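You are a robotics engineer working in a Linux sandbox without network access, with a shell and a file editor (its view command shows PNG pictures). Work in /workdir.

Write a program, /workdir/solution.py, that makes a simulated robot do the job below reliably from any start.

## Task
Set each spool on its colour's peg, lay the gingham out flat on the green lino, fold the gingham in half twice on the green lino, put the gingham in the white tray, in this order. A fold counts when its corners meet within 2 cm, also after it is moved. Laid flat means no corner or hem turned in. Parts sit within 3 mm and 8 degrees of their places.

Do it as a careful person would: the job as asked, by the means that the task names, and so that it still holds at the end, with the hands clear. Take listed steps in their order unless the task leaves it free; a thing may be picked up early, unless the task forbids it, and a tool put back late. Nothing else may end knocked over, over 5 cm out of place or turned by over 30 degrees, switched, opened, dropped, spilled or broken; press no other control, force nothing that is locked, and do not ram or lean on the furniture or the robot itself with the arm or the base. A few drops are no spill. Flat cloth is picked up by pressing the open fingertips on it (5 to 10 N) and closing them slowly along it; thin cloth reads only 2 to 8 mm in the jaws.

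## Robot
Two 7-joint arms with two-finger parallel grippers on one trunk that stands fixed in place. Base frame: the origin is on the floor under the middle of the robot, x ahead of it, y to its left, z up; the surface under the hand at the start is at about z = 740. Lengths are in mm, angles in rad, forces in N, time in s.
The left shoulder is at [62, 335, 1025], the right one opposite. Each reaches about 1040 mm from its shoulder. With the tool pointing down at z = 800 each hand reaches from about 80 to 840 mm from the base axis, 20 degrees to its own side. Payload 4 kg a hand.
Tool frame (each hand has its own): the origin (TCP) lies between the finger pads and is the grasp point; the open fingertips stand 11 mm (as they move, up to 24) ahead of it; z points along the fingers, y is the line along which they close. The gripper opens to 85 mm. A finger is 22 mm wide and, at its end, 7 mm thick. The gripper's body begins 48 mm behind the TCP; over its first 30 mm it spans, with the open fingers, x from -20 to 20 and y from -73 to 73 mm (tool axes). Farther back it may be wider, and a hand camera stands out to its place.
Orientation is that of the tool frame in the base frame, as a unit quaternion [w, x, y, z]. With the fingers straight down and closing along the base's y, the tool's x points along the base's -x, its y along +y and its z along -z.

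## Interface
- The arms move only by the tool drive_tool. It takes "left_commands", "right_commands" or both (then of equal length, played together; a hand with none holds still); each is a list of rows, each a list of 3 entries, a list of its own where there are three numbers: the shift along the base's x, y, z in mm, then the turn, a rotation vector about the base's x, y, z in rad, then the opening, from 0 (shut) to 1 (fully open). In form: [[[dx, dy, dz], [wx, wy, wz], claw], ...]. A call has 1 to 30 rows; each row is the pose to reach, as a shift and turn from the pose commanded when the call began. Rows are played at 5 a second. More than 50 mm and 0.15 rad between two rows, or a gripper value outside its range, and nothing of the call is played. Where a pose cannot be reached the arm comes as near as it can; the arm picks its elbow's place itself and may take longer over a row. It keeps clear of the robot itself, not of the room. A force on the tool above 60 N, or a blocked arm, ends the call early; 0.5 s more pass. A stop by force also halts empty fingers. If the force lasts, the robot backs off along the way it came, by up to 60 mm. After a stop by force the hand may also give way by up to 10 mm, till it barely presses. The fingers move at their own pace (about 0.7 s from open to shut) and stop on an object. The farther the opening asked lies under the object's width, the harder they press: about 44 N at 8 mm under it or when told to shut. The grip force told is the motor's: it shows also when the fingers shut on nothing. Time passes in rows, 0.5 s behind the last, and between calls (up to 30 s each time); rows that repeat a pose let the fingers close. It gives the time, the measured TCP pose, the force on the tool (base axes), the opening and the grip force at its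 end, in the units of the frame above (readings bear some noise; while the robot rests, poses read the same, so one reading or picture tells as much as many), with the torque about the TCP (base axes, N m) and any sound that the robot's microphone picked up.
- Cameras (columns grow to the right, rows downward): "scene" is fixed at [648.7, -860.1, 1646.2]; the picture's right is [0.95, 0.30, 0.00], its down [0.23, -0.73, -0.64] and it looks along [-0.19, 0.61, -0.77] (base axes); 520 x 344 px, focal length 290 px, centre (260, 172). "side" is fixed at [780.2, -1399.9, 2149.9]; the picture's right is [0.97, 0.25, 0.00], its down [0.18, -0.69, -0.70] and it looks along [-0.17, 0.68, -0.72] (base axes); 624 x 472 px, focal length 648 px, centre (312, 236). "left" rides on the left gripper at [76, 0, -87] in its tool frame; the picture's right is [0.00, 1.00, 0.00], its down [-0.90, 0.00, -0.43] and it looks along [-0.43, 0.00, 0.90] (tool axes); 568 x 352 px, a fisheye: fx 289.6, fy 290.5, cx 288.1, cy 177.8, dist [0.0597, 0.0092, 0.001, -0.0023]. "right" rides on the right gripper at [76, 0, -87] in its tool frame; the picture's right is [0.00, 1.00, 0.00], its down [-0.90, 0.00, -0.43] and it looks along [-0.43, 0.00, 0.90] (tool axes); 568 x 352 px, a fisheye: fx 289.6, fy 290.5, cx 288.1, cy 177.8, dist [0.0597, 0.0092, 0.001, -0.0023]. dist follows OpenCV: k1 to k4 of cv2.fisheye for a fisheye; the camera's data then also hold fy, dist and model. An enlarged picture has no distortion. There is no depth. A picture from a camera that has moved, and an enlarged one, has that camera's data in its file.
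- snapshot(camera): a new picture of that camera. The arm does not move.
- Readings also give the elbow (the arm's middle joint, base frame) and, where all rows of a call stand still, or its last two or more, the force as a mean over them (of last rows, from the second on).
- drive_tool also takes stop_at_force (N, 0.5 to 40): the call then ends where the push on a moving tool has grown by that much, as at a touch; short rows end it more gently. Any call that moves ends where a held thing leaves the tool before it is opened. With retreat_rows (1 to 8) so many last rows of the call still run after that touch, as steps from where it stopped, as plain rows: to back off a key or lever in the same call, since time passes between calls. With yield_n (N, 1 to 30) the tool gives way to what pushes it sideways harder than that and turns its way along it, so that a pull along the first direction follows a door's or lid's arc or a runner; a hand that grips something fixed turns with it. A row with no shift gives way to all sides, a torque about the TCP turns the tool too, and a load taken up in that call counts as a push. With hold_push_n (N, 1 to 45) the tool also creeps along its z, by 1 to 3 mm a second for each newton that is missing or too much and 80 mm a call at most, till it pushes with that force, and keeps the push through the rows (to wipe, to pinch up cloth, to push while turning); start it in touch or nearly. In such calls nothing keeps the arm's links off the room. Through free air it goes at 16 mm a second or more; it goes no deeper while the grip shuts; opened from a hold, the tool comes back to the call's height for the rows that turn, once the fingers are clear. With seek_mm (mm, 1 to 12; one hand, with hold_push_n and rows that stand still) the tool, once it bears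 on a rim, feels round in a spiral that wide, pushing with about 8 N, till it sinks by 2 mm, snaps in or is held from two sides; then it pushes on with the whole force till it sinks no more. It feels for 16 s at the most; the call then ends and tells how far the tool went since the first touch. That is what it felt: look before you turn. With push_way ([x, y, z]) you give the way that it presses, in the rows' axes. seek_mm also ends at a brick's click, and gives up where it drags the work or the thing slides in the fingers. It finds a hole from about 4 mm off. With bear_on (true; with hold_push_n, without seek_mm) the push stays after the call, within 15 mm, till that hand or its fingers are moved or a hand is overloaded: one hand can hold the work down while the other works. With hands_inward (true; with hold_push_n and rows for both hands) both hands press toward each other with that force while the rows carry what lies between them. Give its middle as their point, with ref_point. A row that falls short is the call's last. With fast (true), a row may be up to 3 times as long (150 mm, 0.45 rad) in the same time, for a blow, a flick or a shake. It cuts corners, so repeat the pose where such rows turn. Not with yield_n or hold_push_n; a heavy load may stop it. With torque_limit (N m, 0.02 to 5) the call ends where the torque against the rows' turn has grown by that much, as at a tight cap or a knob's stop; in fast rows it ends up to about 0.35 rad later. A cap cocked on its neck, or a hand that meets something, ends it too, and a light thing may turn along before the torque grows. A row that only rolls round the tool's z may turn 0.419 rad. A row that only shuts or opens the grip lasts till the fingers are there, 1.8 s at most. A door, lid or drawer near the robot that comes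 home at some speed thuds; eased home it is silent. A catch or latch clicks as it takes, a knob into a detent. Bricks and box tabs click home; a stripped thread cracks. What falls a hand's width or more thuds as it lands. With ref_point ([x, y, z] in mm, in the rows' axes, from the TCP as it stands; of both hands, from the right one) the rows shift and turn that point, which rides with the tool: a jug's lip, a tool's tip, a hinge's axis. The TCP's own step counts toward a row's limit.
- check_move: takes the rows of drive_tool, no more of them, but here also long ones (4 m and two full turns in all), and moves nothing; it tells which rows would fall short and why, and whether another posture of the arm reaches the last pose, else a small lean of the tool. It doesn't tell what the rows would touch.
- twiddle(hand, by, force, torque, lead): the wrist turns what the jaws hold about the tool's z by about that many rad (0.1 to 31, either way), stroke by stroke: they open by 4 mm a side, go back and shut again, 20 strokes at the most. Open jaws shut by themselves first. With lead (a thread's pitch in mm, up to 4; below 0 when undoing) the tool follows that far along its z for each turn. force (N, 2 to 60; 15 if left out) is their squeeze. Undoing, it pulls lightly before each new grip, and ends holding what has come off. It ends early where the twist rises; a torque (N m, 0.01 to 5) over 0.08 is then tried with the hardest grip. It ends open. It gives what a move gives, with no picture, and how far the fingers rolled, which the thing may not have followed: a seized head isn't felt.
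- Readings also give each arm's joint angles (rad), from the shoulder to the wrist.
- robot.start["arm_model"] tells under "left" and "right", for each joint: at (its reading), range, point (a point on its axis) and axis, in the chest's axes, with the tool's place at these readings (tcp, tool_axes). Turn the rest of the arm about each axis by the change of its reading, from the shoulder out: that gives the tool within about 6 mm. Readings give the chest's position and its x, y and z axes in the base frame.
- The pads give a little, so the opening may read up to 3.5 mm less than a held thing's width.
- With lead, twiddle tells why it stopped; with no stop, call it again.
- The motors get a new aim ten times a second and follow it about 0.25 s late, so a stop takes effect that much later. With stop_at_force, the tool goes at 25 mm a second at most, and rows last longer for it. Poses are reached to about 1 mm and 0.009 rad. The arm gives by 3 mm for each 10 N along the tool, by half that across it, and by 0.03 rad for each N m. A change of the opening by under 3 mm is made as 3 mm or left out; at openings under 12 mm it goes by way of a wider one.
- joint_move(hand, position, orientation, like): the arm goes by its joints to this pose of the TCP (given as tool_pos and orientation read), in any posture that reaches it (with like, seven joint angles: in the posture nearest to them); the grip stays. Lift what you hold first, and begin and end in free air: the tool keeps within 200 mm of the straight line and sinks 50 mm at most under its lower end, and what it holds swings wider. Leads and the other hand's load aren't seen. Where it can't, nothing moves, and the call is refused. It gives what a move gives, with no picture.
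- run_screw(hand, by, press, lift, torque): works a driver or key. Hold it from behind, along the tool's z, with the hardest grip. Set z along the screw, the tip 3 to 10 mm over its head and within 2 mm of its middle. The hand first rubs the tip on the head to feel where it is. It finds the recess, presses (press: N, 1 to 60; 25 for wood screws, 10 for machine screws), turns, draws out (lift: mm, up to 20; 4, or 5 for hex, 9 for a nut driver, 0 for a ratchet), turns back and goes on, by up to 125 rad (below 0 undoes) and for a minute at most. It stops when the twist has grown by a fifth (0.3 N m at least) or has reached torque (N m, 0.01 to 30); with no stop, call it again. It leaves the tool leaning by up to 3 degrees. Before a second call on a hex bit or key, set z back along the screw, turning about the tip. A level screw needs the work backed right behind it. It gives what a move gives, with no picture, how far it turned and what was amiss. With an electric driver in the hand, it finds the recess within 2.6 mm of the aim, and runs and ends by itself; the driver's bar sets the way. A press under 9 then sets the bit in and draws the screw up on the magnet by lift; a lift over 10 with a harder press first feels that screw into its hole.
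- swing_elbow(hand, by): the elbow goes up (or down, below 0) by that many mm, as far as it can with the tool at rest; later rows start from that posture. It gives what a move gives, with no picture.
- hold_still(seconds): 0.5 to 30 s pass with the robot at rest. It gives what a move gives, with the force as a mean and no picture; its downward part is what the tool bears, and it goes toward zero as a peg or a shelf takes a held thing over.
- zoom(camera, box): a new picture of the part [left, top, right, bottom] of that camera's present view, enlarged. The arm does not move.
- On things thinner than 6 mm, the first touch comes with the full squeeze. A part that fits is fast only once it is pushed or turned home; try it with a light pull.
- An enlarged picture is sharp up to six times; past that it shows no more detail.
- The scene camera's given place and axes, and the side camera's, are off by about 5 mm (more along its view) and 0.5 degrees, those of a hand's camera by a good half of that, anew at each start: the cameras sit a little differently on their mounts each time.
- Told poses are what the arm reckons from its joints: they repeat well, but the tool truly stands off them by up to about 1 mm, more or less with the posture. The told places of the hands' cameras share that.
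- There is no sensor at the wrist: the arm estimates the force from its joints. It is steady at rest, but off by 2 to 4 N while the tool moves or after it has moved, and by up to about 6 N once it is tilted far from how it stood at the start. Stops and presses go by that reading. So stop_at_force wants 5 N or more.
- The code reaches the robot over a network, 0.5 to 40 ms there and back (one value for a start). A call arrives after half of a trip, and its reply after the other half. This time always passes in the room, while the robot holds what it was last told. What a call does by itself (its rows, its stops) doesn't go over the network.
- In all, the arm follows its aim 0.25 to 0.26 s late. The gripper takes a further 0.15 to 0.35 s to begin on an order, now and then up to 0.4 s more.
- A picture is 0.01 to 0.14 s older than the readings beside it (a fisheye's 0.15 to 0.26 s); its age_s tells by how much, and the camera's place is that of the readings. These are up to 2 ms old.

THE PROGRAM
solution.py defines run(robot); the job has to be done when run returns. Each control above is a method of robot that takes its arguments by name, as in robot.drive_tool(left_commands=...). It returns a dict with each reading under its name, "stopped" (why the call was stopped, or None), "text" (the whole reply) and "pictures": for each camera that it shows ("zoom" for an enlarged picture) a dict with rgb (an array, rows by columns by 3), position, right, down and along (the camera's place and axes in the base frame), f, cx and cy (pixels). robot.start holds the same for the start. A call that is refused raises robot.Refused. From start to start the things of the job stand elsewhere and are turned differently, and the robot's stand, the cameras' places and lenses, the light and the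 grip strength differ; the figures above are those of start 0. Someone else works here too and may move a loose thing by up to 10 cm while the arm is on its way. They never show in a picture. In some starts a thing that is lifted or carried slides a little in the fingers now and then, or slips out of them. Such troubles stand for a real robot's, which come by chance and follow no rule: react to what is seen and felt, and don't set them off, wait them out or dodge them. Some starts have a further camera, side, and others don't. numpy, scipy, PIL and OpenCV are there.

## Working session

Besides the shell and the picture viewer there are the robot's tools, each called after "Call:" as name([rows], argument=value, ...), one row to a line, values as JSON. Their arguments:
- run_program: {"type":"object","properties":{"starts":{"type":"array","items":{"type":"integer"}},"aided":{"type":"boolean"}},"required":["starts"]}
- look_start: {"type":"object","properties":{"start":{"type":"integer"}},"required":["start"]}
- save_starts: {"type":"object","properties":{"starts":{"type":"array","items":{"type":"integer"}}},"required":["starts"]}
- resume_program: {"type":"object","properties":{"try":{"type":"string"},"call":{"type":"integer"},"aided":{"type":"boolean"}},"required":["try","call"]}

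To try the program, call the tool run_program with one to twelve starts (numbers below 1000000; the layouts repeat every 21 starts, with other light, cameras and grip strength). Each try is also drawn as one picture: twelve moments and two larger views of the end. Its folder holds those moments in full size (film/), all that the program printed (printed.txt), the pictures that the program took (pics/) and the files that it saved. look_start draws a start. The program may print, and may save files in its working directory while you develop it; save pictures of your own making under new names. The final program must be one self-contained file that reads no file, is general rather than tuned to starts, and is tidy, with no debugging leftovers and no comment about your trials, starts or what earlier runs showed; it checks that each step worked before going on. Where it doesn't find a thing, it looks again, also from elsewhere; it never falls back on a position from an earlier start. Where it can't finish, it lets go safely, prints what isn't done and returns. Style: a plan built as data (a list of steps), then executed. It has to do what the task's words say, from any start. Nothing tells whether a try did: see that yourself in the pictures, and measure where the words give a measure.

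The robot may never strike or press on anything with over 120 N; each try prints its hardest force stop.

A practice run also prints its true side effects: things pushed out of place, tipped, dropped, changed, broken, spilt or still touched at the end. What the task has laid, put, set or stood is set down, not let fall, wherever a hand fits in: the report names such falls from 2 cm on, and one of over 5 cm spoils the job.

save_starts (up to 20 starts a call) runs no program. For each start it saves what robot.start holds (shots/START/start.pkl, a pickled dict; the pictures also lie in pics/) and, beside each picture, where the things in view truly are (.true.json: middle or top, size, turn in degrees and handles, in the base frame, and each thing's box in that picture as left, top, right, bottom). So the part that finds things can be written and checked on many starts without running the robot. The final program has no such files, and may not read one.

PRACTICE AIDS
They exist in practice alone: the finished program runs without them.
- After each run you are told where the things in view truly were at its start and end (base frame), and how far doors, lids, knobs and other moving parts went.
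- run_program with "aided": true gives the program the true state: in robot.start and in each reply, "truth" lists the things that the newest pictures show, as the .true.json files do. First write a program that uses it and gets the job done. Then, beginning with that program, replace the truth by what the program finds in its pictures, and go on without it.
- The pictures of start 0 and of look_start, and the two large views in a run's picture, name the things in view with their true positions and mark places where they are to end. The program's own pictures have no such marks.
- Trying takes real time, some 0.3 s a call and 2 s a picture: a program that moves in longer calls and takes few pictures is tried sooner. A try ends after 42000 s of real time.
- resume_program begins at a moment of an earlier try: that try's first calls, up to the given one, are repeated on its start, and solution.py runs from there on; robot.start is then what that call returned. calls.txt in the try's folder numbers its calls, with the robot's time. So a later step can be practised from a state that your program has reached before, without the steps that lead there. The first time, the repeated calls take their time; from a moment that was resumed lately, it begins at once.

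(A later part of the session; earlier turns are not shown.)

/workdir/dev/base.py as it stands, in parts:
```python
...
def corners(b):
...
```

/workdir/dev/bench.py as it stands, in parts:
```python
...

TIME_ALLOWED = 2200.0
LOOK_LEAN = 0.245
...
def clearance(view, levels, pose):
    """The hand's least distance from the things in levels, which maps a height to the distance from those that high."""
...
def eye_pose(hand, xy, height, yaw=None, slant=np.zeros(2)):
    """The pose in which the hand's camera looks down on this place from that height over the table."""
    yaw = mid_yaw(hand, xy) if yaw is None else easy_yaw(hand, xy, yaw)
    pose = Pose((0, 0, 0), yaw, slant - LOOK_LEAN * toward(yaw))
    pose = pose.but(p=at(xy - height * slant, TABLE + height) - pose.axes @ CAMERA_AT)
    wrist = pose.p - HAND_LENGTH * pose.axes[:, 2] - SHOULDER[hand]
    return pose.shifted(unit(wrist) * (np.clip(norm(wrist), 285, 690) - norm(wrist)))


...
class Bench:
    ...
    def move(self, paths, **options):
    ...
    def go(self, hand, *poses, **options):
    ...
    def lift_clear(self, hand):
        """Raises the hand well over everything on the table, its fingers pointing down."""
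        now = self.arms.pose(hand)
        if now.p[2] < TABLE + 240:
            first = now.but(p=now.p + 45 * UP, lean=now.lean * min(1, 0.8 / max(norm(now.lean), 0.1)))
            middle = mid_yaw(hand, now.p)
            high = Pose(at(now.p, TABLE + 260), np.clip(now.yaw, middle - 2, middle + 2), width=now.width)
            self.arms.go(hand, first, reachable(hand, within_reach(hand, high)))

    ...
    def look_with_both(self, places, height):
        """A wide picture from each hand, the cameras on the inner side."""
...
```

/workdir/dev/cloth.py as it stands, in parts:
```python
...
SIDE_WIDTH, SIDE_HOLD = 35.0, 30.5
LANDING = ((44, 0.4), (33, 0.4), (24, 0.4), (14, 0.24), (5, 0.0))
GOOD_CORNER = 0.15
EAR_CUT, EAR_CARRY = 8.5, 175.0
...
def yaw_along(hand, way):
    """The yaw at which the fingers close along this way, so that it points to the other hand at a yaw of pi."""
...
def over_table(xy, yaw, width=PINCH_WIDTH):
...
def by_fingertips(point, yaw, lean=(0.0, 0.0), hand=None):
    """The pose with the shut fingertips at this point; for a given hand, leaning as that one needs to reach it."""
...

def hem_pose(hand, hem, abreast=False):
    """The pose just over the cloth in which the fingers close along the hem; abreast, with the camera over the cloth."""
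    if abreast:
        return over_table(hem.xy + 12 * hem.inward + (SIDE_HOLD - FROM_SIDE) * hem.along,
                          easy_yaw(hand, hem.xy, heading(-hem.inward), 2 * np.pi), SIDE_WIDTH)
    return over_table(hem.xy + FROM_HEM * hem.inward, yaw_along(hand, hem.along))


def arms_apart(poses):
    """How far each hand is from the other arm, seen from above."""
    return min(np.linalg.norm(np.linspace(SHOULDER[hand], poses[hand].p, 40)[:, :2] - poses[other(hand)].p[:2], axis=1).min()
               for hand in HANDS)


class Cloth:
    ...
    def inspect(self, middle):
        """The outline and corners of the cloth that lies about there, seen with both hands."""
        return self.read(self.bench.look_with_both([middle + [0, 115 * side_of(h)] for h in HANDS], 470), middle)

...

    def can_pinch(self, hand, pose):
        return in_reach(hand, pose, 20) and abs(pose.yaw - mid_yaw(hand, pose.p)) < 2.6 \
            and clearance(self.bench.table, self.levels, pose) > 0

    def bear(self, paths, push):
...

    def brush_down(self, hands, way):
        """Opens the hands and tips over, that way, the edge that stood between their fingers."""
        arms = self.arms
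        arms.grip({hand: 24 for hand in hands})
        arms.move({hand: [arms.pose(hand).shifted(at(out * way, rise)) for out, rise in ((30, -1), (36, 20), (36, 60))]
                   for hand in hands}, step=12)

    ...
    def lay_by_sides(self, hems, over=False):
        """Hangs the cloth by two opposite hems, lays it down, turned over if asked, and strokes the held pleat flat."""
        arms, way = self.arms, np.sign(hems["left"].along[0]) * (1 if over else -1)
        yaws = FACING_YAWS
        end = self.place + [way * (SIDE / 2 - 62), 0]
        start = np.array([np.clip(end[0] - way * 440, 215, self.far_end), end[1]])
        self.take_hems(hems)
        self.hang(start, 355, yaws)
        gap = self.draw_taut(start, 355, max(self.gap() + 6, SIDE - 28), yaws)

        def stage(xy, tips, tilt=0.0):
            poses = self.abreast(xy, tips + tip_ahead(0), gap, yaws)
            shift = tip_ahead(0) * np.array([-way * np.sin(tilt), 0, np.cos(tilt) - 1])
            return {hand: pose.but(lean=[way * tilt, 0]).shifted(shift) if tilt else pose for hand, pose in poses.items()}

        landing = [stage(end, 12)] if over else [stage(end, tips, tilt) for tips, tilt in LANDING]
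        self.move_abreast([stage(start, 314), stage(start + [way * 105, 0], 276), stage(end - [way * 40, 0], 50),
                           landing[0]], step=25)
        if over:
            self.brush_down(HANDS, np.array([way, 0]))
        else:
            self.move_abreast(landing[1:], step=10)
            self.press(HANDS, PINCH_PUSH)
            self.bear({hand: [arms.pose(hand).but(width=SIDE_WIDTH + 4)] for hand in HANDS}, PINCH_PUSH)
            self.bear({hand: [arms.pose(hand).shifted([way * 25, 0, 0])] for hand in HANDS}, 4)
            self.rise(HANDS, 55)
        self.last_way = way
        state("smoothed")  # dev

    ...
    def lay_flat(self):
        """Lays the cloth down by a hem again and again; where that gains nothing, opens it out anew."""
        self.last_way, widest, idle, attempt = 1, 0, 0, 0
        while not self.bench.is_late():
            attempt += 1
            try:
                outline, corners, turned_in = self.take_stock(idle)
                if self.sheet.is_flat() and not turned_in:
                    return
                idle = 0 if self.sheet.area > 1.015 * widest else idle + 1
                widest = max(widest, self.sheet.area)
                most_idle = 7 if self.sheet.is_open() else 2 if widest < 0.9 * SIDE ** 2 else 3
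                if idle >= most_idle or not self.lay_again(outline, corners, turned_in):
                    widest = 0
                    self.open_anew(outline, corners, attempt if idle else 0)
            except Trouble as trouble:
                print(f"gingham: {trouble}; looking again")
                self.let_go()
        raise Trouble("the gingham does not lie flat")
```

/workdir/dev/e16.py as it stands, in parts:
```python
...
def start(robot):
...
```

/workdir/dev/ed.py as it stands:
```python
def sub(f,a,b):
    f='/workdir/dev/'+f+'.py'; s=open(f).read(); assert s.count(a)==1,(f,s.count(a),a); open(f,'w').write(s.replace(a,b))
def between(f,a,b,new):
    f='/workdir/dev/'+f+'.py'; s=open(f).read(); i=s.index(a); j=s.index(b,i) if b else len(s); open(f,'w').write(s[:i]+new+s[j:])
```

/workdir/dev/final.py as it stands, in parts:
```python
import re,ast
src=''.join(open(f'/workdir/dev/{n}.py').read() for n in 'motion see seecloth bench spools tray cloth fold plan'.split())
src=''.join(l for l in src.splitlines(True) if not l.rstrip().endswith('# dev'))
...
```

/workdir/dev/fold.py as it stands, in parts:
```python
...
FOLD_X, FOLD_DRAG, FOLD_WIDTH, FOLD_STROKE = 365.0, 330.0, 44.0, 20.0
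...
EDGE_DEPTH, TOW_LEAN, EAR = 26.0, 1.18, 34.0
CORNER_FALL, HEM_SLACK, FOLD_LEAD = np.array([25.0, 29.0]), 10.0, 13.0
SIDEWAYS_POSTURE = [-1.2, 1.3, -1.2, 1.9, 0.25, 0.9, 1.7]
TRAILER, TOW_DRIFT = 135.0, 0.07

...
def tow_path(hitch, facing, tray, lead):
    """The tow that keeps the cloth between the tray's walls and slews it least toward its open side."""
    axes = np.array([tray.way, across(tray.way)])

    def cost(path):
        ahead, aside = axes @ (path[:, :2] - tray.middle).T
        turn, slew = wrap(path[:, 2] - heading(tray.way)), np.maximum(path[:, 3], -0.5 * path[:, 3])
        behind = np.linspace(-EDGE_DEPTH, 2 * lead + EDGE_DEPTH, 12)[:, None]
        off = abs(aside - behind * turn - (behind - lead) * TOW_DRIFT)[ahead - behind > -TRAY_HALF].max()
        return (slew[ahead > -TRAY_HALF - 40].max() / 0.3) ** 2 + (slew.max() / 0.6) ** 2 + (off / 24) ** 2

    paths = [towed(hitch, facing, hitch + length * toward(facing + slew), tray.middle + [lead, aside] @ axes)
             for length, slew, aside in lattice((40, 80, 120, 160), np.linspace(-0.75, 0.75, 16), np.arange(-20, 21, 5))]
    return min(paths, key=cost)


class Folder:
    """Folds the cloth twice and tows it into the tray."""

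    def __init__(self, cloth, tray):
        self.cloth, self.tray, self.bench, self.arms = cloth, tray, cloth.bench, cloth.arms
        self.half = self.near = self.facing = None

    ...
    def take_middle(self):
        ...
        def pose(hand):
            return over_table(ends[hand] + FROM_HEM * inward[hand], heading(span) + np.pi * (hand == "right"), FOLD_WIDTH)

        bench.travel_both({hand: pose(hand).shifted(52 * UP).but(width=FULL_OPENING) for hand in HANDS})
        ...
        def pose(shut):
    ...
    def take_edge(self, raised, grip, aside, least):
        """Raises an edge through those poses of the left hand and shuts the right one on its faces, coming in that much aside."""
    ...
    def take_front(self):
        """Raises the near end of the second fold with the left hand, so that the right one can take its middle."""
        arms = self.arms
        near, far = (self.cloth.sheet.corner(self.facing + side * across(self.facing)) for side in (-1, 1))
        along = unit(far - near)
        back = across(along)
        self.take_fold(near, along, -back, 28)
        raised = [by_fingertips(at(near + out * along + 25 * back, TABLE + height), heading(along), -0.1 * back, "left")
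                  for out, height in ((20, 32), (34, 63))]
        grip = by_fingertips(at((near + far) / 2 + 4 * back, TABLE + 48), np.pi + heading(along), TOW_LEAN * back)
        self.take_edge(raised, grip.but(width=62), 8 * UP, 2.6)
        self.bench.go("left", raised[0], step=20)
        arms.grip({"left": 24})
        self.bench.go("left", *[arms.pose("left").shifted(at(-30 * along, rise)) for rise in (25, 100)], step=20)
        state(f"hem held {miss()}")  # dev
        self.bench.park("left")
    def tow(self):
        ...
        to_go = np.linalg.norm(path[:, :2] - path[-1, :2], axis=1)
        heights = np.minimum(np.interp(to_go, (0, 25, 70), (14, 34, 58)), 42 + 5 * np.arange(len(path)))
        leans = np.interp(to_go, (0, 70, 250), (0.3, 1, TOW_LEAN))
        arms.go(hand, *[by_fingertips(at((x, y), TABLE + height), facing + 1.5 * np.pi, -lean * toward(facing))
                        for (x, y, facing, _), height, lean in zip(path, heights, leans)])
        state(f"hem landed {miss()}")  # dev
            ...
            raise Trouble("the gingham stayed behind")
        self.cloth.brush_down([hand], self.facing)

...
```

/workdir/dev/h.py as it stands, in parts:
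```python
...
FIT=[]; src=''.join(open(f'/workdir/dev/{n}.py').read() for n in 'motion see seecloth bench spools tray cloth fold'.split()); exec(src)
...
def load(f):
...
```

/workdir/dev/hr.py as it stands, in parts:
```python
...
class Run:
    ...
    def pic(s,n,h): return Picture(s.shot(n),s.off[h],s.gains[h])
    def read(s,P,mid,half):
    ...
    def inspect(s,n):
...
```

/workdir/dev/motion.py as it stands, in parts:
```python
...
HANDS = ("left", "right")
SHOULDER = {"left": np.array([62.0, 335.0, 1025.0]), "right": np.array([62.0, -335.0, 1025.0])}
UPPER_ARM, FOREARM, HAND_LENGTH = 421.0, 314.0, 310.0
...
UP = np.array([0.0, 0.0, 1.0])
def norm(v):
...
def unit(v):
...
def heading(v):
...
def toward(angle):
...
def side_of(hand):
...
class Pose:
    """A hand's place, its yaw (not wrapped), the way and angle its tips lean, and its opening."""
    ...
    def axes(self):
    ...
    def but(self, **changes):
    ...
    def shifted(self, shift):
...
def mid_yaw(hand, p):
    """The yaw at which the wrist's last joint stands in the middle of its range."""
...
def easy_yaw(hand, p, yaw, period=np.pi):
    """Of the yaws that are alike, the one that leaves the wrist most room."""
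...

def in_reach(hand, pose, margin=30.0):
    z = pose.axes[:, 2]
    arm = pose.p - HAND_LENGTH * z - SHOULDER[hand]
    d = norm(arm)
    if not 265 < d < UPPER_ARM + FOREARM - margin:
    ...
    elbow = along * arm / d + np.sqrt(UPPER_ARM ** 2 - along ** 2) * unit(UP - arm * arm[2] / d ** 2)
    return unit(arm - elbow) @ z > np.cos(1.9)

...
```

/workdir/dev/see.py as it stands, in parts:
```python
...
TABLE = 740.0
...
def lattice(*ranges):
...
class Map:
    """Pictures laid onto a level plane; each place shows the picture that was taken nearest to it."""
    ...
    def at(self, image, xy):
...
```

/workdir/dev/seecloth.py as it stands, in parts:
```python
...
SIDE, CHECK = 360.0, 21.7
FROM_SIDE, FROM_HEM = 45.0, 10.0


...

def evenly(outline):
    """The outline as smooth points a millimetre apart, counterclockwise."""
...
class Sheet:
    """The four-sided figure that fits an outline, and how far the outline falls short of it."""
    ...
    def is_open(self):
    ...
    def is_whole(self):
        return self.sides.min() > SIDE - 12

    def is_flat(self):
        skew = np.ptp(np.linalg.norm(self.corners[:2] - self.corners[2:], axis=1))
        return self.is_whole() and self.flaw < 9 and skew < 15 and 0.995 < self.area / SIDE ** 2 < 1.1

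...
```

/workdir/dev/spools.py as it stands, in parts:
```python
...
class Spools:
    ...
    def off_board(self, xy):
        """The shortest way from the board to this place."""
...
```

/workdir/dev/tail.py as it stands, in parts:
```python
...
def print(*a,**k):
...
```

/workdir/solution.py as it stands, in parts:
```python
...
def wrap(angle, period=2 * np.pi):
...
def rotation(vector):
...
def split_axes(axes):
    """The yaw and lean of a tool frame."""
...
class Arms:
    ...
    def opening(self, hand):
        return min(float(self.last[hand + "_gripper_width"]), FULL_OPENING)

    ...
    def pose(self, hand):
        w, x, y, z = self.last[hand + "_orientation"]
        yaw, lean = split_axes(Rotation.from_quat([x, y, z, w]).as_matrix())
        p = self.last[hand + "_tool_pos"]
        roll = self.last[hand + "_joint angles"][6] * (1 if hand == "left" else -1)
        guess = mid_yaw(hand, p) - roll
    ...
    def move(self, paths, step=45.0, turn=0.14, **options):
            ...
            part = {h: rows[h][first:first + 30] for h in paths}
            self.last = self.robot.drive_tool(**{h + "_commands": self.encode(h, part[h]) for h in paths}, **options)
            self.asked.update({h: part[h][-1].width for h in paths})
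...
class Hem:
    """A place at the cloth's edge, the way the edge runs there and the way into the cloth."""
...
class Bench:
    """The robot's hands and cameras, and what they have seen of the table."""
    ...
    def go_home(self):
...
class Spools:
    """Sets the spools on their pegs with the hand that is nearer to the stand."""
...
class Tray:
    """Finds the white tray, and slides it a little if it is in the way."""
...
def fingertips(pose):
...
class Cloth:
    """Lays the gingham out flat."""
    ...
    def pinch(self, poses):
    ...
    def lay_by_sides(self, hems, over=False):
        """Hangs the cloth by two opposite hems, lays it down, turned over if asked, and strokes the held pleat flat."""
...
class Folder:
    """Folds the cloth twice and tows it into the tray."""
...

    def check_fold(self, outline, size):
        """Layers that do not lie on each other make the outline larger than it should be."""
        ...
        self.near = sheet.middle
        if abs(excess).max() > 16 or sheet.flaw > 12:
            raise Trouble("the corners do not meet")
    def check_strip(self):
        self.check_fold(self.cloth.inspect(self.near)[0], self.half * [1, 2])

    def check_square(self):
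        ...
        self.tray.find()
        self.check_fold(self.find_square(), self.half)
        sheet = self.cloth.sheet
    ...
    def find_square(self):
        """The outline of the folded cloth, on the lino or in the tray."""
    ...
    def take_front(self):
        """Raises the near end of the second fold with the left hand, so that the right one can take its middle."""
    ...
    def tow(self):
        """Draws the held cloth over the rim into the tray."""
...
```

```bash
cd /workdir && python3 - <<'E'
exec(open('dev/ed.py').read())
# wrist helper
sub('motion','''def in_reach(hand, pose, margin=30.0):
    z = pose.axes[:, 2]
    arm = pose.p - HAND_LENGTH * z - SHOULDER[hand]
    d = norm(arm)''','''def to_wrist(hand, pose):
    """The way from the shoulder to the wrist."""
    return pose.p - HAND_LENGTH * pose.axes[:, 2] - SHOULDER[hand]


def in_reach(hand, pose, margin=30.0):
    arm = to_wrist(hand, pose)
    d = norm(arm)''')
sub('motion','return unit(arm - elbow) @ z > np.cos(1.9)','return unit(arm - elbow) @ pose.axes[:, 2] > np.cos(1.9)')
sub('bench','''    wrist = pose.p - HAND_LENGTH * pose.axes[:, 2] - SHOULDER[hand]
    return pose.shifted(unit''','''    wrist = to_wrist(hand, pose)
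    return pose.shifted(unit''')
sub('bench','''    wrist = pose.p - HAND_LENGTH * pose.axes[:, 2] - SHOULDER[hand]
    return pose.shifted(UP''','''    wrist = to_wrist(hand, pose)
    return pose.shifted(UP''')
sub('bench','''            middle = mid_yaw(hand, now.p)
            high = Pose(at(now.p, TABLE + 260)''','''            first = first.shifted([max(285 - norm(to_wrist(hand, first)), 0), 0, 0])
            middle = mid_yaw(hand, now.p)
            high = Pose(at(first.p, TABLE + 260)''')
# tow
sub('fold','TRAILER, TOW_DRIFT = 135.0, 0.07','TRAILER, FRONT_SHIFT = 135.0, 12.0')
sub('fold','aside - behind * turn - (behind - lead) * TOW_DRIFT)','aside - behind * turn)')
sub('fold','np.array([25.0, 29.0])','np.array([25.0, 26.0])')
sub('fold','''    return min(paths, key=cost)

''','''    return min(paths, key=cost)


def tow_pose(point, facing, lean):
    """The right hand's pose for towing that way, turned outward if the wrist would come too near the shoulder."""
    poses = (by_fingertips(point, way + 1.5 * np.pi, -lean * toward(way)) for way in facing + np.arange(0, 1.5, 0.02))
    return next(pose for pose in poses if norm(to_wrist("right", pose)) > 268)

''')
sub('fold','''for out, height in ((20, 32), (34, 63))]
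        grip = by_fingertips(at((near + far) / 2 + 4 * back, TABLE + 48), np.pi + heading(along), TOW_LEAN * back)
        self.take_edge(raised, grip.but(width=62), 8 * UP, 2.6)
        self.bench.go("left", raised[0], step=20)''','''for out, height in ((20, 32), (34, 70))]
        middle = (near + far) / 2 + FRONT_SHIFT * along + 4 * back
        grip = by_fingertips(at(middle, TABLE + 48), np.pi + heading(along), TOW_LEAN * back)
        self.take_edge(raised, grip.but(width=62), 8 * UP, 2.6)
        self.bench.move({"left": raised[:1], "right": [arms.pose("right").shifted(at(-FRONT_SHIFT * along, 0))]}, step=20)''')
sub('fold','''np.interp(to_go, (0, 25, 70), (14, 34, 58)), 42 + 5 * np.arange(len(path)))''','''np.interp(to_go, (0, 25, 70, 140), (14, 34, 58, 76)), 48 + 9 * np.arange(len(path)))''')
sub('fold','''        arms.go(hand, *[by_fingertips(at((x, y), TABLE + height), facing + 1.5 * np.pi, -lean * toward(facing))
''','''        arms.go(hand, *[tow_pose(at((x, y), TABLE + height), facing, lean)
''')
sub('fold','self.cloth.brush_down([hand], self.facing)','self.cloth.brush_down([hand], self.facing, 7)')
sub('cloth','def brush_down(self, hands, way):','def brush_down(self, hands, way, lift=-1):')
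sub('cloth','((30, -1), (36, 20), (36, 60))]','((30, lift), (36, 21 + lift), (36, 60))]')
# alignment
sub('seecloth','''def evenly(outline):''','''def align(pictures, middle):
    """Shifts two pictures so that they agree along their seam, which runs along x through this place."""
    wide, narrow = (Map([picture], TABLE + 2, middle, np.array([220, 30]) + play).saturation
                    for picture, play in zip(pictures, (SEAM_PLAY, 0)))
    _, likeness, _, best = cv2.minMaxLoc(cv2.matchTemplate(wide, narrow, cv2.TM_CCOEFF_NORMED))
    FIT[:] = [likeness, *np.subtract(best, SEAM_PLAY)]  # dev
    for picture, share in zip(pictures, (-0.5, 0.5)):
        picture.eye = picture.eye + share * (likeness > 0.7) * at(np.subtract(best, SEAM_PLAY), 0)
    return pictures


def evenly(outline):''')
sub('seecloth','FROM_SIDE, FROM_HEM = 45.0, 10.0','FROM_SIDE, FROM_HEM = 45.0, 10.0\nSEAM_PLAY = 10')
sub('cloth','''        return self.read(self.bench.look_with_both([middle + [0, 115 * side_of(h)] for h in HANDS], 470), middle)''','''        pictures = self.bench.look_with_both([middle + [0, 115 * side_of(hand)] for hand in HANDS], 470)
        return self.read(align(pictures, middle), middle)''')
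E
cat > dev/t23.py <<'E'
exec(open('/workdir/dev/hr.py').read())
from multiprocessing import Pool
def one(r):
    R=Run(os.path.basename(r)); out=[]
    for n in R.inspects:
        v,o=R.inspect(n)
        if o is None: continue
        S=Sheet(o)
        if not S.is_open(): continue
        P=[R.pic(n-2,'left'),R.pic(n,'right')]; m=np.mean([p.eye[:2] for p in P],0); v,o=R.read(align(P,m),m,330); A=Sheet(o)
        f=lambda S:('F ' if S.is_flat() else '  ')+' '.join('%d'%round(s) for s in S.sides)+' fl%4.1f sk%4.1f a%.3f'%(S.flaw,np.ptp(np.linalg.norm(S.corners[:2]-S.corners[2:],axis=1)),S.area/SIDE**2)
        out.append(f'{r[-3:]}:{n} {"F" if S.is_flat() else " "} sk{np.ptp(np.linalg.norm(S.corners[:2]-S.corners[2:],axis=1)):.0f} | {FIT[0]:.2f} {FIT[1]} {FIT[2]} | {f(A)}')
    return out
with Pool(6) as p:
    for o in p.map(one,sorted(glob.glob('/workdir/runs/'+sys.argv[1]))): print('\n'.join(o))
E
time python3 dev/t23.py '245_*'
```

```text
232:271 F sk11 | 0.98 4 0 | F 375 357 374 358 fl 4.6 sk 0.8 a1.033
232:290 F sk12 | 0.95 4 0 | F 375 356 374 357 fl 4.4 sk 1.1 a1.030
236:239   sk5 | 0.97 0 3 |   338 349 337 361 fl10.8 sk 4.9 a0.923
236:266   sk4 | 0.96 0 3 |   336 353 335 361 fl 5.3 sk 3.9 a0.924
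236:279   sk3 | 0.98 0 3 |   336 353 335 361 fl 4.9 sk 2.6 a0.924
236:301   sk10 | 0.97 0 3 |   380 360 373 360 fl20.1 sk10.0 a1.039
236:313   sk8 | 0.97 0 3 |   379 359 373 359 fl20.5 sk 8.6 a1.038
236:376   sk23 | 0.92 0 3 |   334 364 378 357 fl 7.4 sk23.2 a0.987
236:381   sk23 | 0.93 0 3 |   334 364 378 357 fl 7.4 sk23.0 a0.987
236:403   sk7 | 0.93 0 3 |   345 363 359 357 fl 5.7 sk 6.8 a0.982
236:430   sk22 | 0.91 0 3 |   338 363 370 358 fl 8.1 sk21.5 a0.986
236:452   sk5 | 0.95 0 3 |   349 362 348 359 fl 3.6 sk 4.6 a0.969
236:457   sk4 | 0.95 0 3 |   349 362 348 359 fl 3.3 sk 4.2 a0.970
236:479   sk5 | 0.95 0 3 |   353 363 349 358 fl 4.1 sk 4.7 a0.976
236:484   sk5 | 0.95 0 3 |   353 362 349 358 fl 3.9 sk 5.1 a0.976
236:506   sk21 | 0.96 0 3 |   353 364 386 356 fl16.8 sk21.1 a1.020
236:511   sk22 | 0.95 0 3 |   353 364 386 356 fl17.0 sk22.4 a1.019
236:558   sk2 | 0.97 0 4 |   342 344 337 358 fl 8.9 sk 1.4 a0.916
236:583   sk12 | 0.98 0 3 |   342 354 353 358 fl 7.3 sk12.3 a0.953
236:605 F sk0 | 0.94 0 3 | F 374 358 377 359 fl 5.0 sk 0.3 a1.038
236:624 F sk1 | 0.96 1 3 | F 374 358 377 359 fl 4.6 sk 1.6 a1.038
236:823   sk24 | 0.95 0 3 |   356 377 336 367 fl36.8 sk23.5 a0.977
236:848   sk4 | 0.97 0 3 |   354 365 356 371 fl11.7 sk 2.6 a1.004
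236:870   sk6 | 0.96 0 3 |   356 372 339 377 fl 8.3 sk 5.7 a1.008
236:882   sk6 | 0.96 0 3 |   356 372 339 377 fl 8.1 sk 6.3 a1.008
236:904 F sk0 | 0.97 0 3 | F 357 377 357 376 fl 4.6 sk 0.3 a1.037
236:923 F sk2 | 0.97 1 3 | F 357 377 357 376 fl 4.6 sk 0.5 a1.037
239:240 F sk2 | 0.89 0 -1 | F 359 377 358 375 fl 4.2 sk 1.4 a1.039
239:262 F sk4 | 0.88 1 -1 | F 359 377 358 375 fl 4.3 sk 1.2 a1.038
242:349 F sk15 | 0.98 2 0 | F 358 373 352 372 fl 4.8 sk 9.7 a1.020
242:368 F sk14 | 0.99 2 0 | F 359 373 352 372 fl 5.4 sk 8.6 a1.021
243:290 F sk3 | 0.98 -2 2 | F 353 377 360 375 fl 5.4 sk 2.0 a1.033
243:309 F sk2 | 0.98 -2 1 | F 353 378 360 376 fl 5.3 sk 2.5 a1.036
244:298 F sk2 | 0.98 1 2 | F 379 359 376 359 fl 4.6 sk 0.9 a1.044
244:320 F sk2 | 0.98 1 2 | F 379 359 376 359 fl 4.4 sk 1.0 a1.044
245:328 F sk6 | 0.98 4 -2 | F 374 355 380 360 fl 4.9 sk 4.7 a1.039
245:347 F sk5 | 0.99 4 -2 | F 374 355 379 361 fl 4.8 sk 5.1 a1.038
245:592 F sk3 | 0.99 4 -2 | F 353 371 359 379 fl 5.5 sk13.2 a1.028
245:611 F sk2 | 0.98 4 -2 | F 352 371 359 379 fl 5.5 sk12.2 a1.028
246:231   sk8 | 0.92 4 -1 |   371 377 317 371 fl13.1 sk17.1 a0.981
246:251   sk12 | 0.88 4 -1 |   371 376 314 378 fl15.1 sk20.2 a0.985
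246:263   sk11 | 0.91 4 -1 |   372 376 314 378 fl15.2 sk20.0 a0.986
246:287   sk13 | 0.93 4 -2 |   359 379 329 375 fl15.4 sk22.0 a0.989
246:299   sk13 | 0.90 4 -2 |   359 379 329 374 fl14.9 sk22.3 a0.988
246:323   sk13 | 0.90 4 -1 |   358 377 328 377 fl14.5 sk22.3 a0.987
246:343   sk13 | 0.92 4 -2 |   359 378 326 379 fl15.3 sk22.5 a0.991
246:360   sk14 | 0.91 4 -2 |   359 378 327 380 fl15.7 sk23.3 a0.992
246:372   sk14 | 0.92 4 -1 |   359 377 327 379 fl15.9 sk22.8 a0.989
246:396   sk10 | 0.93 4 -2 |   363 375 324 384 fl16.4 sk18.4 a0.995
246:408   sk9 | 0.93 4 -1 |   363 374 324 384 fl16.7 sk18.9 a0.993
246:432   sk6 | 0.94 4 -1 |   363 374 325 383 fl17.2 sk14.4 a0.994
246:452   sk6 | 0.91 4 -1 |   362 374 326 381 fl16.9 sk14.2 a0.992
246:464   sk6 | 0.93 4 -1 |   362 374 327 381 fl17.4 sk14.7 a0.993
246:488   sk2 | 0.94 4 -2 |   361 375 330 380 fl18.3 sk11.8 a0.996
246:508   sk5 | 0.94 4 -2 |   362 373 328 385 fl18.1 sk13.7 a0.999
246:528   sk5 | 0.94 4 -2 |   362 374 328 383 fl18.0 sk13.2 a0.997
246:548   sk6 | 0.93 4 -1 |   362 373 329 383 fl18.2 sk14.9 a0.995
246:568   sk6 | 0.93 4 -2 |   362 373 328 385 fl17.9 sk14.7 a0.997
246:588   sk6 | 0.94 4 -2 |   362 374 328 384 fl18.5 sk15.2 a0.998
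246:608   sk7 | 0.93 4 -1 |   362 373 328 384 fl18.0 sk15.5 a0.997
246:628   sk8 | 0.89 4 -1 |   362 372 327 385 fl19.5 sk16.1 a0.997
246:648   sk7 | 0.92 4 -1 |   362 372 328 386 fl19.8 sk15.6 a0.999
246:668   sk8 | 0.94 4 -2 |   362 373 327 386 fl19.5 sk16.0 a1.000
246:688   sk8 | 0.94 4 -2 |   362 374 328 387 fl19.7 sk16.6 a1.001
246:708   sk9 | 0.94 4 -1 |   362 372 328 387 fl20.7 sk17.3 a0.998
246:726   sk8 | 0.94 4 -2 |   362 373 328 387 fl20.7 sk17.0 a1.001
246:746   sk8 | 0.94 4 -1 |   362 373 328 386 fl20.4 sk16.4 a0.998
246:761   sk9 | 0.92 4 -2 |   362 373 328 387 fl20.9 sk17.5 a1.000
246:785   sk7 | 0.90 4 -1 |   359 374 336 381 fl20.2 sk15.0 a1.001
246:817   sk7 | 0.94 4 -2 |   368 374 313 376 fl24.4 sk 0.7 a0.972
246:841   sk7 | 0.92 4 -1 |   364 375 322 366 fl18.2 sk 1.1 a0.971
246:863   sk49 | 0.92 4 -1 |   360 385 317 376 fl15.4 sk41.6 a0.985
246:895   sk55 | 0.91 4 -1 |   357 397 328 372 fl18.0 sk45.2 a1.003
246:921   sk48 | 0.92 4 -1 |   358 390 326 373 fl16.6 sk39.0 a0.995
246:936   sk48 | 0.90 4 -1 |   358 390 326 373 fl16.9 sk39.4 a0.995
246:983   sk16 | 0.94 4 -1 |   366 346 381 355 fl27.2 sk 6.2 a0.999
246:1029 F sk4 | 0.95 4 -1 | F 375 355 377 357 fl 7.2 sk 6.4 a1.030
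246:1051 F sk11 | 0.95 4 0 | F 379 357 376 358 fl 4.9 sk 0.9 a1.041
246:1073 F sk11 | 0.96 4 -1 | F 379 358 376 358 fl 4.9 sk 1.0 a1.043
247:348   sk7 | 0.98 -2 0 |   347 360 346 356 fl 3.3 sk 2.0 a0.958
247:353   sk9 | 0.98 -3 0 |   347 360 346 357 fl 3.1 sk 1.0 a0.959
247:375   sk24 | 0.95 -2 0 |   322 361 353 358 fl 3.4 sk19.3 a0.935
247:384   sk23 | 0.96 -2 1 |   322 360 353 358 fl 3.6 sk18.7 a0.932
247:406   sk6 | 0.98 -3 0 |   346 362 349 355 fl 4.2 sk13.5 a0.961
247:411   sk7 | 0.97 -2 0 |   346 362 349 355 fl 3.8 sk12.1 a0.961
247:433   sk23 | 0.95 -3 1 |   320 361 354 358 fl 4.4 sk16.4 a0.932
247:442   sk23 | 0.94 -3 0 |   320 362 353 358 fl 4.5 sk15.5 a0.933
247:464   sk1 | 0.97 -2 0 |   352 362 344 354 fl 3.0 sk 4.1 a0.964
247:469   sk3 | 0.97 -3 0 |   353 362 344 355 fl 3.1 sk 4.7 a0.965
247:491   sk20 | 0.96 -3 0 |   327 362 351 356 fl 3.8 sk12.5 a0.940
247:504   sk20 | 0.97 -3 0 |   327 362 352 356 fl 4.1 sk12.4 a0.940
247:526   sk4 | 0.97 -2 1 |   356 361 356 356 fl 2.5 sk 1.2 a0.985
247:531   sk4 | 0.97 -2 0 |   356 361 356 356 fl 2.8 sk 1.3 a0.987
247:553   sk2 | 0.97 -2 0 |   332 361 332 358 fl 3.7 sk 2.9 a0.922
247:569   sk3 | 0.96 -2 1 |   333 360 331 358 fl 3.4 sk 2.3 a0.921
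247:591   sk5 | 0.97 -2 0 |   354 361 356 358 fl 4.0 sk 0.3 a0.985
247:596   sk5 | 0.97 -2 0 |   354 361 356 358 fl 4.0 sk 0.2 a0.985
247:618   sk13 | 0.95 -2 0 |   327 361 343 359 fl 2.4 sk 8.4 a0.934
247:627   sk13 | 0.94 -2 1 |   327 361 343 358 fl 2.4 sk 8.1 a0.932
247:649   sk6 | 0.97 -2 0 |   352 360 356 358 fl 2.9 sk 1.4 a0.981
247:654   sk6 | 0.97 -2 1 |   352 360 355 358 fl 2.8 sk 0.9 a0.980
247:838   sk8 | 0.96 -3 0 |   366 354 378 359 fl13.0 sk 0.5 a1.020
247:856 F sk1 | 0.97 -2 0 | F 365 358 380 359 fl 8.0 sk 4.0 a1.029
248:384 F sk15 | 0.97 -4 -3 | F 375 355 379 361 fl 5.7 sk 4.6 a1.037
248:403   sk16 | 0.97 -4 -3 | F 375 354 378 361 fl 5.8 sk 5.8 a1.036
248:425   sk36 | 0.97 -4 -3 |   373 357 363 363 fl 6.2 sk28.4 a1.021
248:441   sk36 | 0.97 -4 -3 |   374 357 364 362 fl 6.1 sk28.3 a1.023
248:463   sk18 | 0.97 -4 -3 |   371 358 369 361 fl 9.9 sk 7.5 a1.026
248:476   sk19 | 0.97 -4 -3 |   372 358 369 361 fl 9.3 sk 8.4 a1.026
248:498   sk20 | 0.97 -4 -3 |   370 358 368 360 fl 9.6 sk 9.5 a1.021
248:513   sk20 | 0.97 -4 -3 |   370 358 368 361 fl 9.4 sk10.2 a1.022
248:537   sk17 | 0.96 -4 -3 | F 362 358 373 363 fl 5.5 sk10.5 a1.021
248:550   sk18 | 0.96 -4 -3 | F 362 358 373 363 fl 5.5 sk11.0 a1.021
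248:572   sk21 | 0.96 -4 -3 |   370 357 365 362 fl 9.8 sk11.3 a1.018
248:585   sk21 | 0.97 -4 -3 |   370 357 365 360 fl 9.3 sk10.8 a1.017
248:607   sk19 | 0.97 -4 -3 |   373 358 366 361 fl10.5 sk 8.8 a1.023
248:620   sk18 | 0.97 -4 -3 |   373 357 366 361 fl11.2 sk 7.5 a1.022
248:642   sk20 | 0.97 -4 -3 |   370 358 367 361 fl 9.9 sk 9.6 a1.020
248:657   sk19 | 0.96 -4 -3 |   370 358 367 361 fl 9.8 sk 9.1 a1.021
248:710   sk18 | 0.97 -4 -3 | F 377 357 376 361 fl 4.3 sk 7.2 a1.041
248:715   sk20 | 0.97 -5 -3 | F 377 357 376 361 fl 4.0 sk 6.3 a1.041
248:737   sk24 | 0.97 -4 -3 | F 377 359 367 361 fl 6.2 sk14.3 a1.034
248:748   sk24 | 0.97 -4 -3 | F 377 359 367 361 fl 6.1 sk13.6 a1.034
248:770   sk20 | 0.97 -4 -3 | F 378 360 374 361 fl 3.4 sk 9.3 a1.046
248:775   sk19 | 0.97 -4 -3 | F 378 360 373 362 fl 3.2 sk 8.9 a1.046
248:797   sk20 | 0.97 -4 -3 |   374 358 369 361 fl 9.7 sk 9.6 a1.029
248:810   sk20 | 0.97 -4 -3 |   375 358 369 361 fl10.6 sk 9.4 a1.030
248:832   sk24 | 0.97 -4 -3 |   375 358 368 361 fl 9.4 sk13.4 a1.028
248:845   sk22 | 0.97 -4 -3 |   375 358 367 360 fl 9.7 sk11.8 a1.028
248:869   sk22 | 0.97 -4 -3 | F 372 358 364 361 fl 6.6 sk12.8 a1.020
248:885   sk22 | 0.96 -4 -3 | F 372 358 364 361 fl 6.7 sk12.5 a1.020
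248:907   sk21 | 0.97 -4 -3 | F 378 360 372 362 fl 5.7 sk10.2 a1.042
248:916   sk20 | 0.97 -4 -4 | F 378 361 372 362 fl 5.5 sk 9.8 a1.044
248:938   sk21 | 0.97 -4 -3 |   376 359 366 361 fl 9.6 sk11.4 a1.029
248:951   sk22 | 0.97 -4 -3 |   376 359 366 361 fl 9.7 sk11.1 a1.029
250:323   sk9 | 0.97 0 0 |   335 363 359 384 fl 6.5 sk 8.9 a0.999
250:332   sk9 | 0.97 0 1 |   335 363 359 383 fl 6.3 sk 9.1 a0.997
250:354 F sk2 | 0.98 0 1 | F 352 376 357 379 fl 4.1 sk 1.7 a1.034
250:373 F sk1 | 0.98 0 0 | F 352 376 357 380 fl 3.6 sk 1.5 a1.035
251:355   sk15 | 0.96 4 -1 | F 375 353 377 362 fl 3.7 sk 4.6 a1.037
251:374   sk16 | 0.97 4 0 | F 376 353 377 362 fl 4.2 sk 5.3 a1.036
251:398   sk17 | 0.95 4 -1 | F 369 350 365 364 fl 7.2 sk 6.4 a1.008
251:403   sk17 | 0.96 4 -1 | F 369 350 364 364 fl 6.9 sk 6.1 a1.009
251:425 F sk15 | 0.95 4 -1 | F 375 356 374 362 fl 4.0 sk 4.9 a1.037
251:430 F sk15 | 0.96 4 0 | F 375 355 374 361 fl 3.8 sk 4.3 a1.035<string>:675: RuntimeWarning: invalid value encountered in divide

real	0m33.737s
user	1m4.428s
sys	0m1.249s
```

```bash
cd /workdir && python3 - <<'E'
exec(open('dev/ed.py').read())
between('cloth','def hem_pose(hand, hem, abreast=False):','def arms_apart','')
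sub('cloth','''    def can_pinch(self, hand, pose):
        return in_reach(hand, pose, 20) and abs(pose.yaw - mid_yaw(hand, pose.p)) < 2.6 \\
            and clearance(self.bench.table, self.levels, pose) > 0
''','''    def straddles(self, pose):
        """Whether the fingertips would press on the board's edge, and drag it as they close."""
        rim = pose.p[:2] + lattice((-15, 15), np.linspace(-1, 1, 5) * (pose.width / 2 + 10)) @ pose.axes[:2, :2].T
        return len({self.spools.off_board(xy).any() for xy in rim}) > 1

    def hem_pose(self, hand, hem, abreast=False):
        """The pose just over the cloth in which the fingers close along the hem; abreast, with the camera over the cloth."""
        pose = over_table(hem.xy + FROM_HEM * hem.inward, yaw_along(hand, hem.along))
        if abreast:
            pose = over_table(hem.xy + 12 * hem.inward + (SIDE_HOLD - FROM_SIDE) * hem.along,
                              easy_yaw(hand, hem.xy, heading(-hem.inward), 2 * np.pi), SIDE_WIDTH)
        return self.off_the_edge(pose, hem.inward)

    def off_the_edge(self, pose, inward):
        """The pose, a little farther into the cloth if that takes the fingertips off the board's edge."""
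        trials = (pose.shifted(at(deeper * inward, 0)) for deeper in range(0, 21, 2))
        return next((trial for trial in trials if not self.straddles(trial)), pose)

    def can_pinch(self, hand, pose):
        return in_reach(hand, pose, 20) and abs(pose.yaw - mid_yaw(hand, pose.p)) < 2.6 \\
            and clearance(self.bench.table, self.levels, pose) > 0 and not self.straddles(pose)
''')
s=open('dev/cloth.py').read()
import re
s=re.sub(r'(?<!def )(?<![\w.])hem_pose\(','self.hem_pose(',s); open('dev/cloth.py','w').write(s)
sub('cloth','end = self.place + [way * (SIDE / 2 - 62), 0]','end = self.place + [12 + way * (SIDE / 2 - 50), 0]')
sub('cloth','''                idle = 0 if self.sheet.area > 1.015 * widest else idle + 1
                widest = max(widest, self.sheet.area)
                most_idle = 7 if self.sheet.is_open() else 2 if widest < 0.9 * SIDE ** 2 else 3
                if idle >= most_idle or not''','''                far_off = 1 if self.sheet.is_open() and self.sheet.is_whole() else 2 if widest > 0.9 * SIDE ** 2 else 3
                idle = 0 if self.sheet.area > 1.015 * widest else idle + far_off
                widest = max(widest, self.sheet.area)
                if idle >= PATIENCE or not''')
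sub('cloth','GOOD_CORNER = 0.15','GOOD_CORNER, PATIENCE = 0.15, 6')
sub('seecloth','return self.sides.min() > SIDE - 12','return self.sides.min() > SIDE - 12 and self.sides.mean() > SIDE')
sub('seecloth','0.995 < self.area','1.003 < self.area')
sub('fold','''            return over_table(ends[hand] + FROM_HEM * inward[hand], heading(span) + np.pi * (hand == "right"), FOLD_WIDTH)
''','''            yaw = heading(span) + np.pi * (hand == "right")
            return cloth.off_the_edge(over_table(ends[hand] + FROM_HEM * inward[hand], yaw, FOLD_WIDTH), inward[hand])
''')
sub('bench','TIME_ALLOWED = 2200.0','TIME_ALLOWED = 1300.0')
E
grep -n "hem_pose" dev/cloth.py | cut -c1-170; sed -n 81,87p dev/spools.py; python3 - <<'E'
import glob,re
for f in sorted(glob.glob('/workdir/runs/237_*/log.txt')+glob.glob('/workdir/runs/244_*/log.txt')):
    out=[]
    for m in re.finditer(r'FOLD u \[(.*?)\] v \[(.*?)\](?: flaw ([\d.]+))?.*? miss (\[.*?\])',open(f).read()):
        M=eval(m[4]); r=lambda s:','.join(str(round(float(v))) for v in s.split())
        out.append(f'u{r(m[1])} v{r(m[2])} f{m[3]} -> {M[1] if M[-1]>200 else M[-1]}')
    print(f[-11:-8],' | '.join(out))
E
```

```text
110:    def hem_pose(self, hand, hem, abreast=False):
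168:        self.bench.travel_both({hand: eye_pose(hand, hem.xy, 240, self.hem_pose(hand, hem, True).yaw if abreast else None)
177:            poses[hand] = self.hem_pose(hand, min(found or [hem], key=lambda h: norm(h.xy - hem.xy)), abreast)
326:                pose = self.hem_pose(free, hem)
364:                    and all(self.can_pinch(hand, self.hem_pose(hand, hem, True)) for hand, hem in hems.items()):
442:                   if self.can_pinch(hand, self.hem_pose(hand, hem))]
    def off_board(self, xy):
        """The shortest way from the board to this place."""
        axes = np.array([self.way, across(self.way)])
        local = axes @ (xy - self.board)
        return (local - np.clip(local, [-155, -80], [155, 80])) @ axes

    def spools_in(self, picture, xy, half):
160 u1,4 v3,9 f8.3 -> 22 | u8,9 v7,6 f5.9 -> 45 | u5,17 v6,4 f12.7 -> 41
161 
162 u5,3 v1,6 f6.2 -> 6 | u9,5 v4,5 f5.1 -> 14 | u31,10 v7,6 f9.7 -> 13
163 u3,4 v-4,6 f6.9 -> 7 | u8,4 v8,1 f6.6 -> 10 | u1,6 v3,3 f6.7 -> 9 | u0,5 v3,7 f13.6 -> 6
164 
165 
166 u3,3 v3,5 f5.4 -> 8 | u11,3 v2,9 f7.3 -> 13 | u3,2 v10,10 f6.8 -> 19
167 u1,3 v3,7 f8.1 -> 8 | u7,6 v4,4 f7.4 -> 14 | u5,14 v2,32 f11.7 -> 14
168 
173 u6,0 v-1,7 f7.6 -> 8 | u8,4 v6,6 f6.0 -> 10 | u6,9 v10,3 f9.4 -> 11 | u4,2 v2,6 f6.7 -> 7 | u9,4 v6,5 f5.9 -> 15 | u2,15 v8,8 f13.9 -> 20
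178 
179 u2,3 v0,7 f4.2 -> 8 | u7,2 v4,5 f4.7 -> 8 | u2,7 v6,4 f6.1 -> 10
210 u4,2 v0,4 f4.6 -> 19 | u6,12 v5,4 f6.9 -> 23 | u2,6 v2,3 f7.0 -> 19
211 
212 u4,2 v4,9 f8.2 -> 5 | u10,2 v7,6 f5.4 -> 16 | u4,8 v5,5 f6.6 -> 10
213 u5,4 v-1,6 f8.4 -> 6 | u6,4 v3,3 f5.6 -> 12 | u4,4 v2,2 f7.0 -> 9
214 u5,2 v0,10 f9.2 -> 8 | u11,7 v3,4 f7.5 -> 17 | u6,2 v3,3 f5.8 -> 10
216 u4,2 v4,3 f5.0 -> 5 | u7,4 v5,4 f5.2 -> 18 | u-2,2 v7,4 f5.7 -> 15
217 u-1,4 v0,3 f6.9 -> 5 | u4,9 v7,3 f6.8 -> 13 | u2,4 v7,4 f6.9 -> 8
218 u5,4 v0,4 f7.1 -> 6 | u8,8 v5,4 f7.0 -> 11 | u-1,7 v4,-2 f13.6 -> 34
219 u0,4 v1,8 f5.9 -> 12 | u8,4 v3,4 f5.5 -> 18 | u4,7 v2,2 f8.9 -> 12
220 u1,2 v2,11 f8.4 -> 6 | u7,6 v10,7 f6.0 -> 9 | u2,4 v6,6 f9.1 -> 6
222 u3,5 v2,6 f6.3 -> 3 | u8,8 v4,4 f7.0 -> 9 | u0,4 v6,-5 f17.8 -> 31
228 u6,1 v-1,5 f4.8 -> 7 | u9,14 v9,7 f10.6 -> 19 | u1,10 v5,10 f8.6 -> 14
```

```bash
cd /workdir && python3 - <<'E'
exec(open('dev/ed.py').read())
sub('fold','def check_fold(self, outline, size):','def check_fold(self, outline, size, most_flaw):')
sub('fold','if abs(excess).max() > 16 or sheet.flaw > 12:','if abs(excess).max() > 16 or excess.mean(1).max() > 12 or sheet.flaw > most_flaw:')
sub('fold','self.half * [1, 2])','self.half * [1, 2], 15)')
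sub('fold','self.check_fold(self.find_square(), self.half)','self.check_fold(self.find_square(), self.half, 12)')
E
cat > dev/mock.py <<'E'
# kinematic dry run of the tidy build
import sys; sys.path.insert(0,'/workdir')
from solution import *
import solution as S, pickle
np.set_printoptions(precision=1,suppress=True,linewidth=170)
class R:
    Refused=KeyError
    def __init__(s):
        s.start=s.now=dict(pickle.load(open('/workdir/shots/0/start.pkl','rb')),stopped=None); s.yaw={}; s.log=[]
    def put(s,h,p,M,w):
        x,y,z,q=Rotation.from_matrix(M).as_quat(); yaw,_=split_axes(M); old=s.yaw.get(h,mid_yaw(h,p)); s.yaw[h]=old+wrap(yaw-old)
        s.now=dict(s.now,**{h+'_tool_pos':list(p),h+'_orientation':[q,x,y,z],h+'_gripper_width':max(w,4),h+'_joint angles':[0,0,0,1,0,1,(mid_yaw(h,p)-s.yaw[h])*(1 if h=='left' else -1)]})
        s.log.append((h,p,norm(p-310*M[:,2]-SHOULDER[h])))
    def drive_tool(s,**k):
        for h in HANDS:
            if h+'_commands' in k:
                p=np.array(s.now[h+'_tool_pos']); w,x,y,z=s.now[h+'_orientation']; M=Rotation.from_quat([x,y,z,w]).as_matrix(); a,b=np.zeros(3),np.eye(3)
                for d,r,c in k[h+'_commands']:
                    assert norm(np.array(d)-a)<=50 and Rotation.from_matrix(rotation(r)@b.T).magnitude()<=0.15; a,b=np.array(d),rotation(r)
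                    s.put(h,p+d,rotation(r)@M,c*85)
        return s.now
    def joint_move(s,hand,position,orientation,like):
        w,x,y,z=orientation; s.yaw.pop(hand,0); s.put(hand,np.array(position),Rotation.from_quat([x,y,z,w]).as_matrix(),s.now[hand+'_gripper_width']); return s.now
    def hold_still(s,seconds): return s.now
r=R(); B=Bench(r); B.go_home(); sp,T=Spools(B),Tray(B); C=Cloth(B,sp,T); F=Folder(C,T)
sp.board,sp.way=np.array([443.,255]),np.array([1.,0]); C.place,C.far_end=np.array([510.,-40]),780
T.middle,T.way=np.array([392.,-366]),toward(np.radians(-77)); F.half=np.array([179.,188]); F.facing=toward(-np.pi/2)
sq=lambda a,b,c,d:np.vstack([np.linspace(p,q,200) for p,q in zip([(a,b),(c,b),(c,d),(a,d)],[(c,b),(c,d),(a,d),(a,b)])])
C.sheet=Sheet(sq(355,-60,535,125)); F.take_front(); print('held',fingertips(B.arms.pose('right'))); n=len(r.log); F.tow(); B.go_home()
print([ (p.round().tolist(),round(d)) for h,p,d in r.log[n:n+45:2]])
for y in (150,170,176,182,190,215):
    hem=Hem(np.array([400.,y]),np.array([1.,0]),np.array([0,-1.])); q=C.hem_pose('left',hem,True); print(y,q.p,C.straddles(q))
C.take_hems=lambda hems:C.pinch({h:C.hem_pose(h,m,True) for h,m in hems.items()})
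for x,a in ((375,1),(650,-1)):
    C.lay_by_sides({h:Hem(np.array([x,-40+180*side_of(h)]),np.array([a,0.]),np.array([0,-side_of(h)])) for h in HANDS}); print(C.last_way,B.arms.pose('left').p,B.arms.pose('left').lean)
E
python3 dev/final.py && awk 'length>130{print FILENAME": "FNR}' solution.py; python3 -m pyflakes solution.py; python3 dev/mock.py; wc -l solution.py
```

```text
undefined {'trouble', 'collections', 'itertools', 'Rotation', 'np', 'contextlib', 'cv2'}
unused {'_', '__init__'} set()
2072 lines; longest 130 ; >130: 0
['def footprint(self, view, margin=0.0):', 'things = (things | view.grown(cloth, -20)) & ~spool.footprint(view, 8) & self.bench.on_lino(view.xy, -12)', 'BOARD_TOP + SPOOL_LENGTH + 2: np.any([s.footprint(view) for s in others] + [things], 0),', 'STAND_TOP + SPOOL_LENGTH + 2: np.any([s.footprint(view) for s in others if s.z] + pegs, 0)}', 'return bench.free_place(view, spool.xy, allowed, spool.footprint(view, 20))', 'print(f"spools: {trouble}; looking again")', 'print(f"gingham: {trouble}; looking again")', 'print(f"could not {step.name}: {trouble}")', 'print("not done:", "; ".join(left.name for left in plan[done:]))', 'print("the job is done")']
held [445.  -32.  778.1]
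[([440.0, -59.0, 792.0], 386), ([424.0, -74.0, 806.0], 341), ([403.0, -93.0, 824.0], 288), ([385.0, -112.0, 825.0], 270), ([384.0, -142.0, 825.0], 273), ([385.0, -172.0, 825.0], 299), ([386.0, -202.0, 825.0], 324), ([386.0, -232.0, 826.0], 344), ([387.0, -261.0, 826.0], 364), ([387.0, -291.0, 827.0], 382), ([387.0, -321.0, 826.0], 401), ([387.0, -350.0, 819.0], 420), ([387.0, -380.0, 812.0], 439), ([387.0, -399.0, 805.0], 429), ([387.0, -412.0, 799.0], 417), ([387.0, -423.0, 792.0], 403), ([387.0, -435.0, 782.0], 388), ([387.0, -441.0, 777.0], 381), ([386.0, -461.0, 782.0], 392), ([386.0, -474.0, 795.0], 401), ([386.0, -477.0, 816.0], 406), ([386.0, -477.0, 837.0], 411), ([386.0, -477.0, 921.0], 430)]
150 [385.5 138.  769.9] False
170 [385.5 158.  769.9] False
176 [385.5 158.  769.9] False
182 [385.5 158.  769.9] False
190 [385.5 158.  769.9] False
215 [385.5 203.  769.9] False
-1.0 [367.  129.  820.1] [-0. -0.]
1.0 [677.  129.  820.1] [ 0. -0.]
2071 solution.py
python3.13: No module named pyflakes
```

```bash
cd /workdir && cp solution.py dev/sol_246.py
```

```text
(no output)
```

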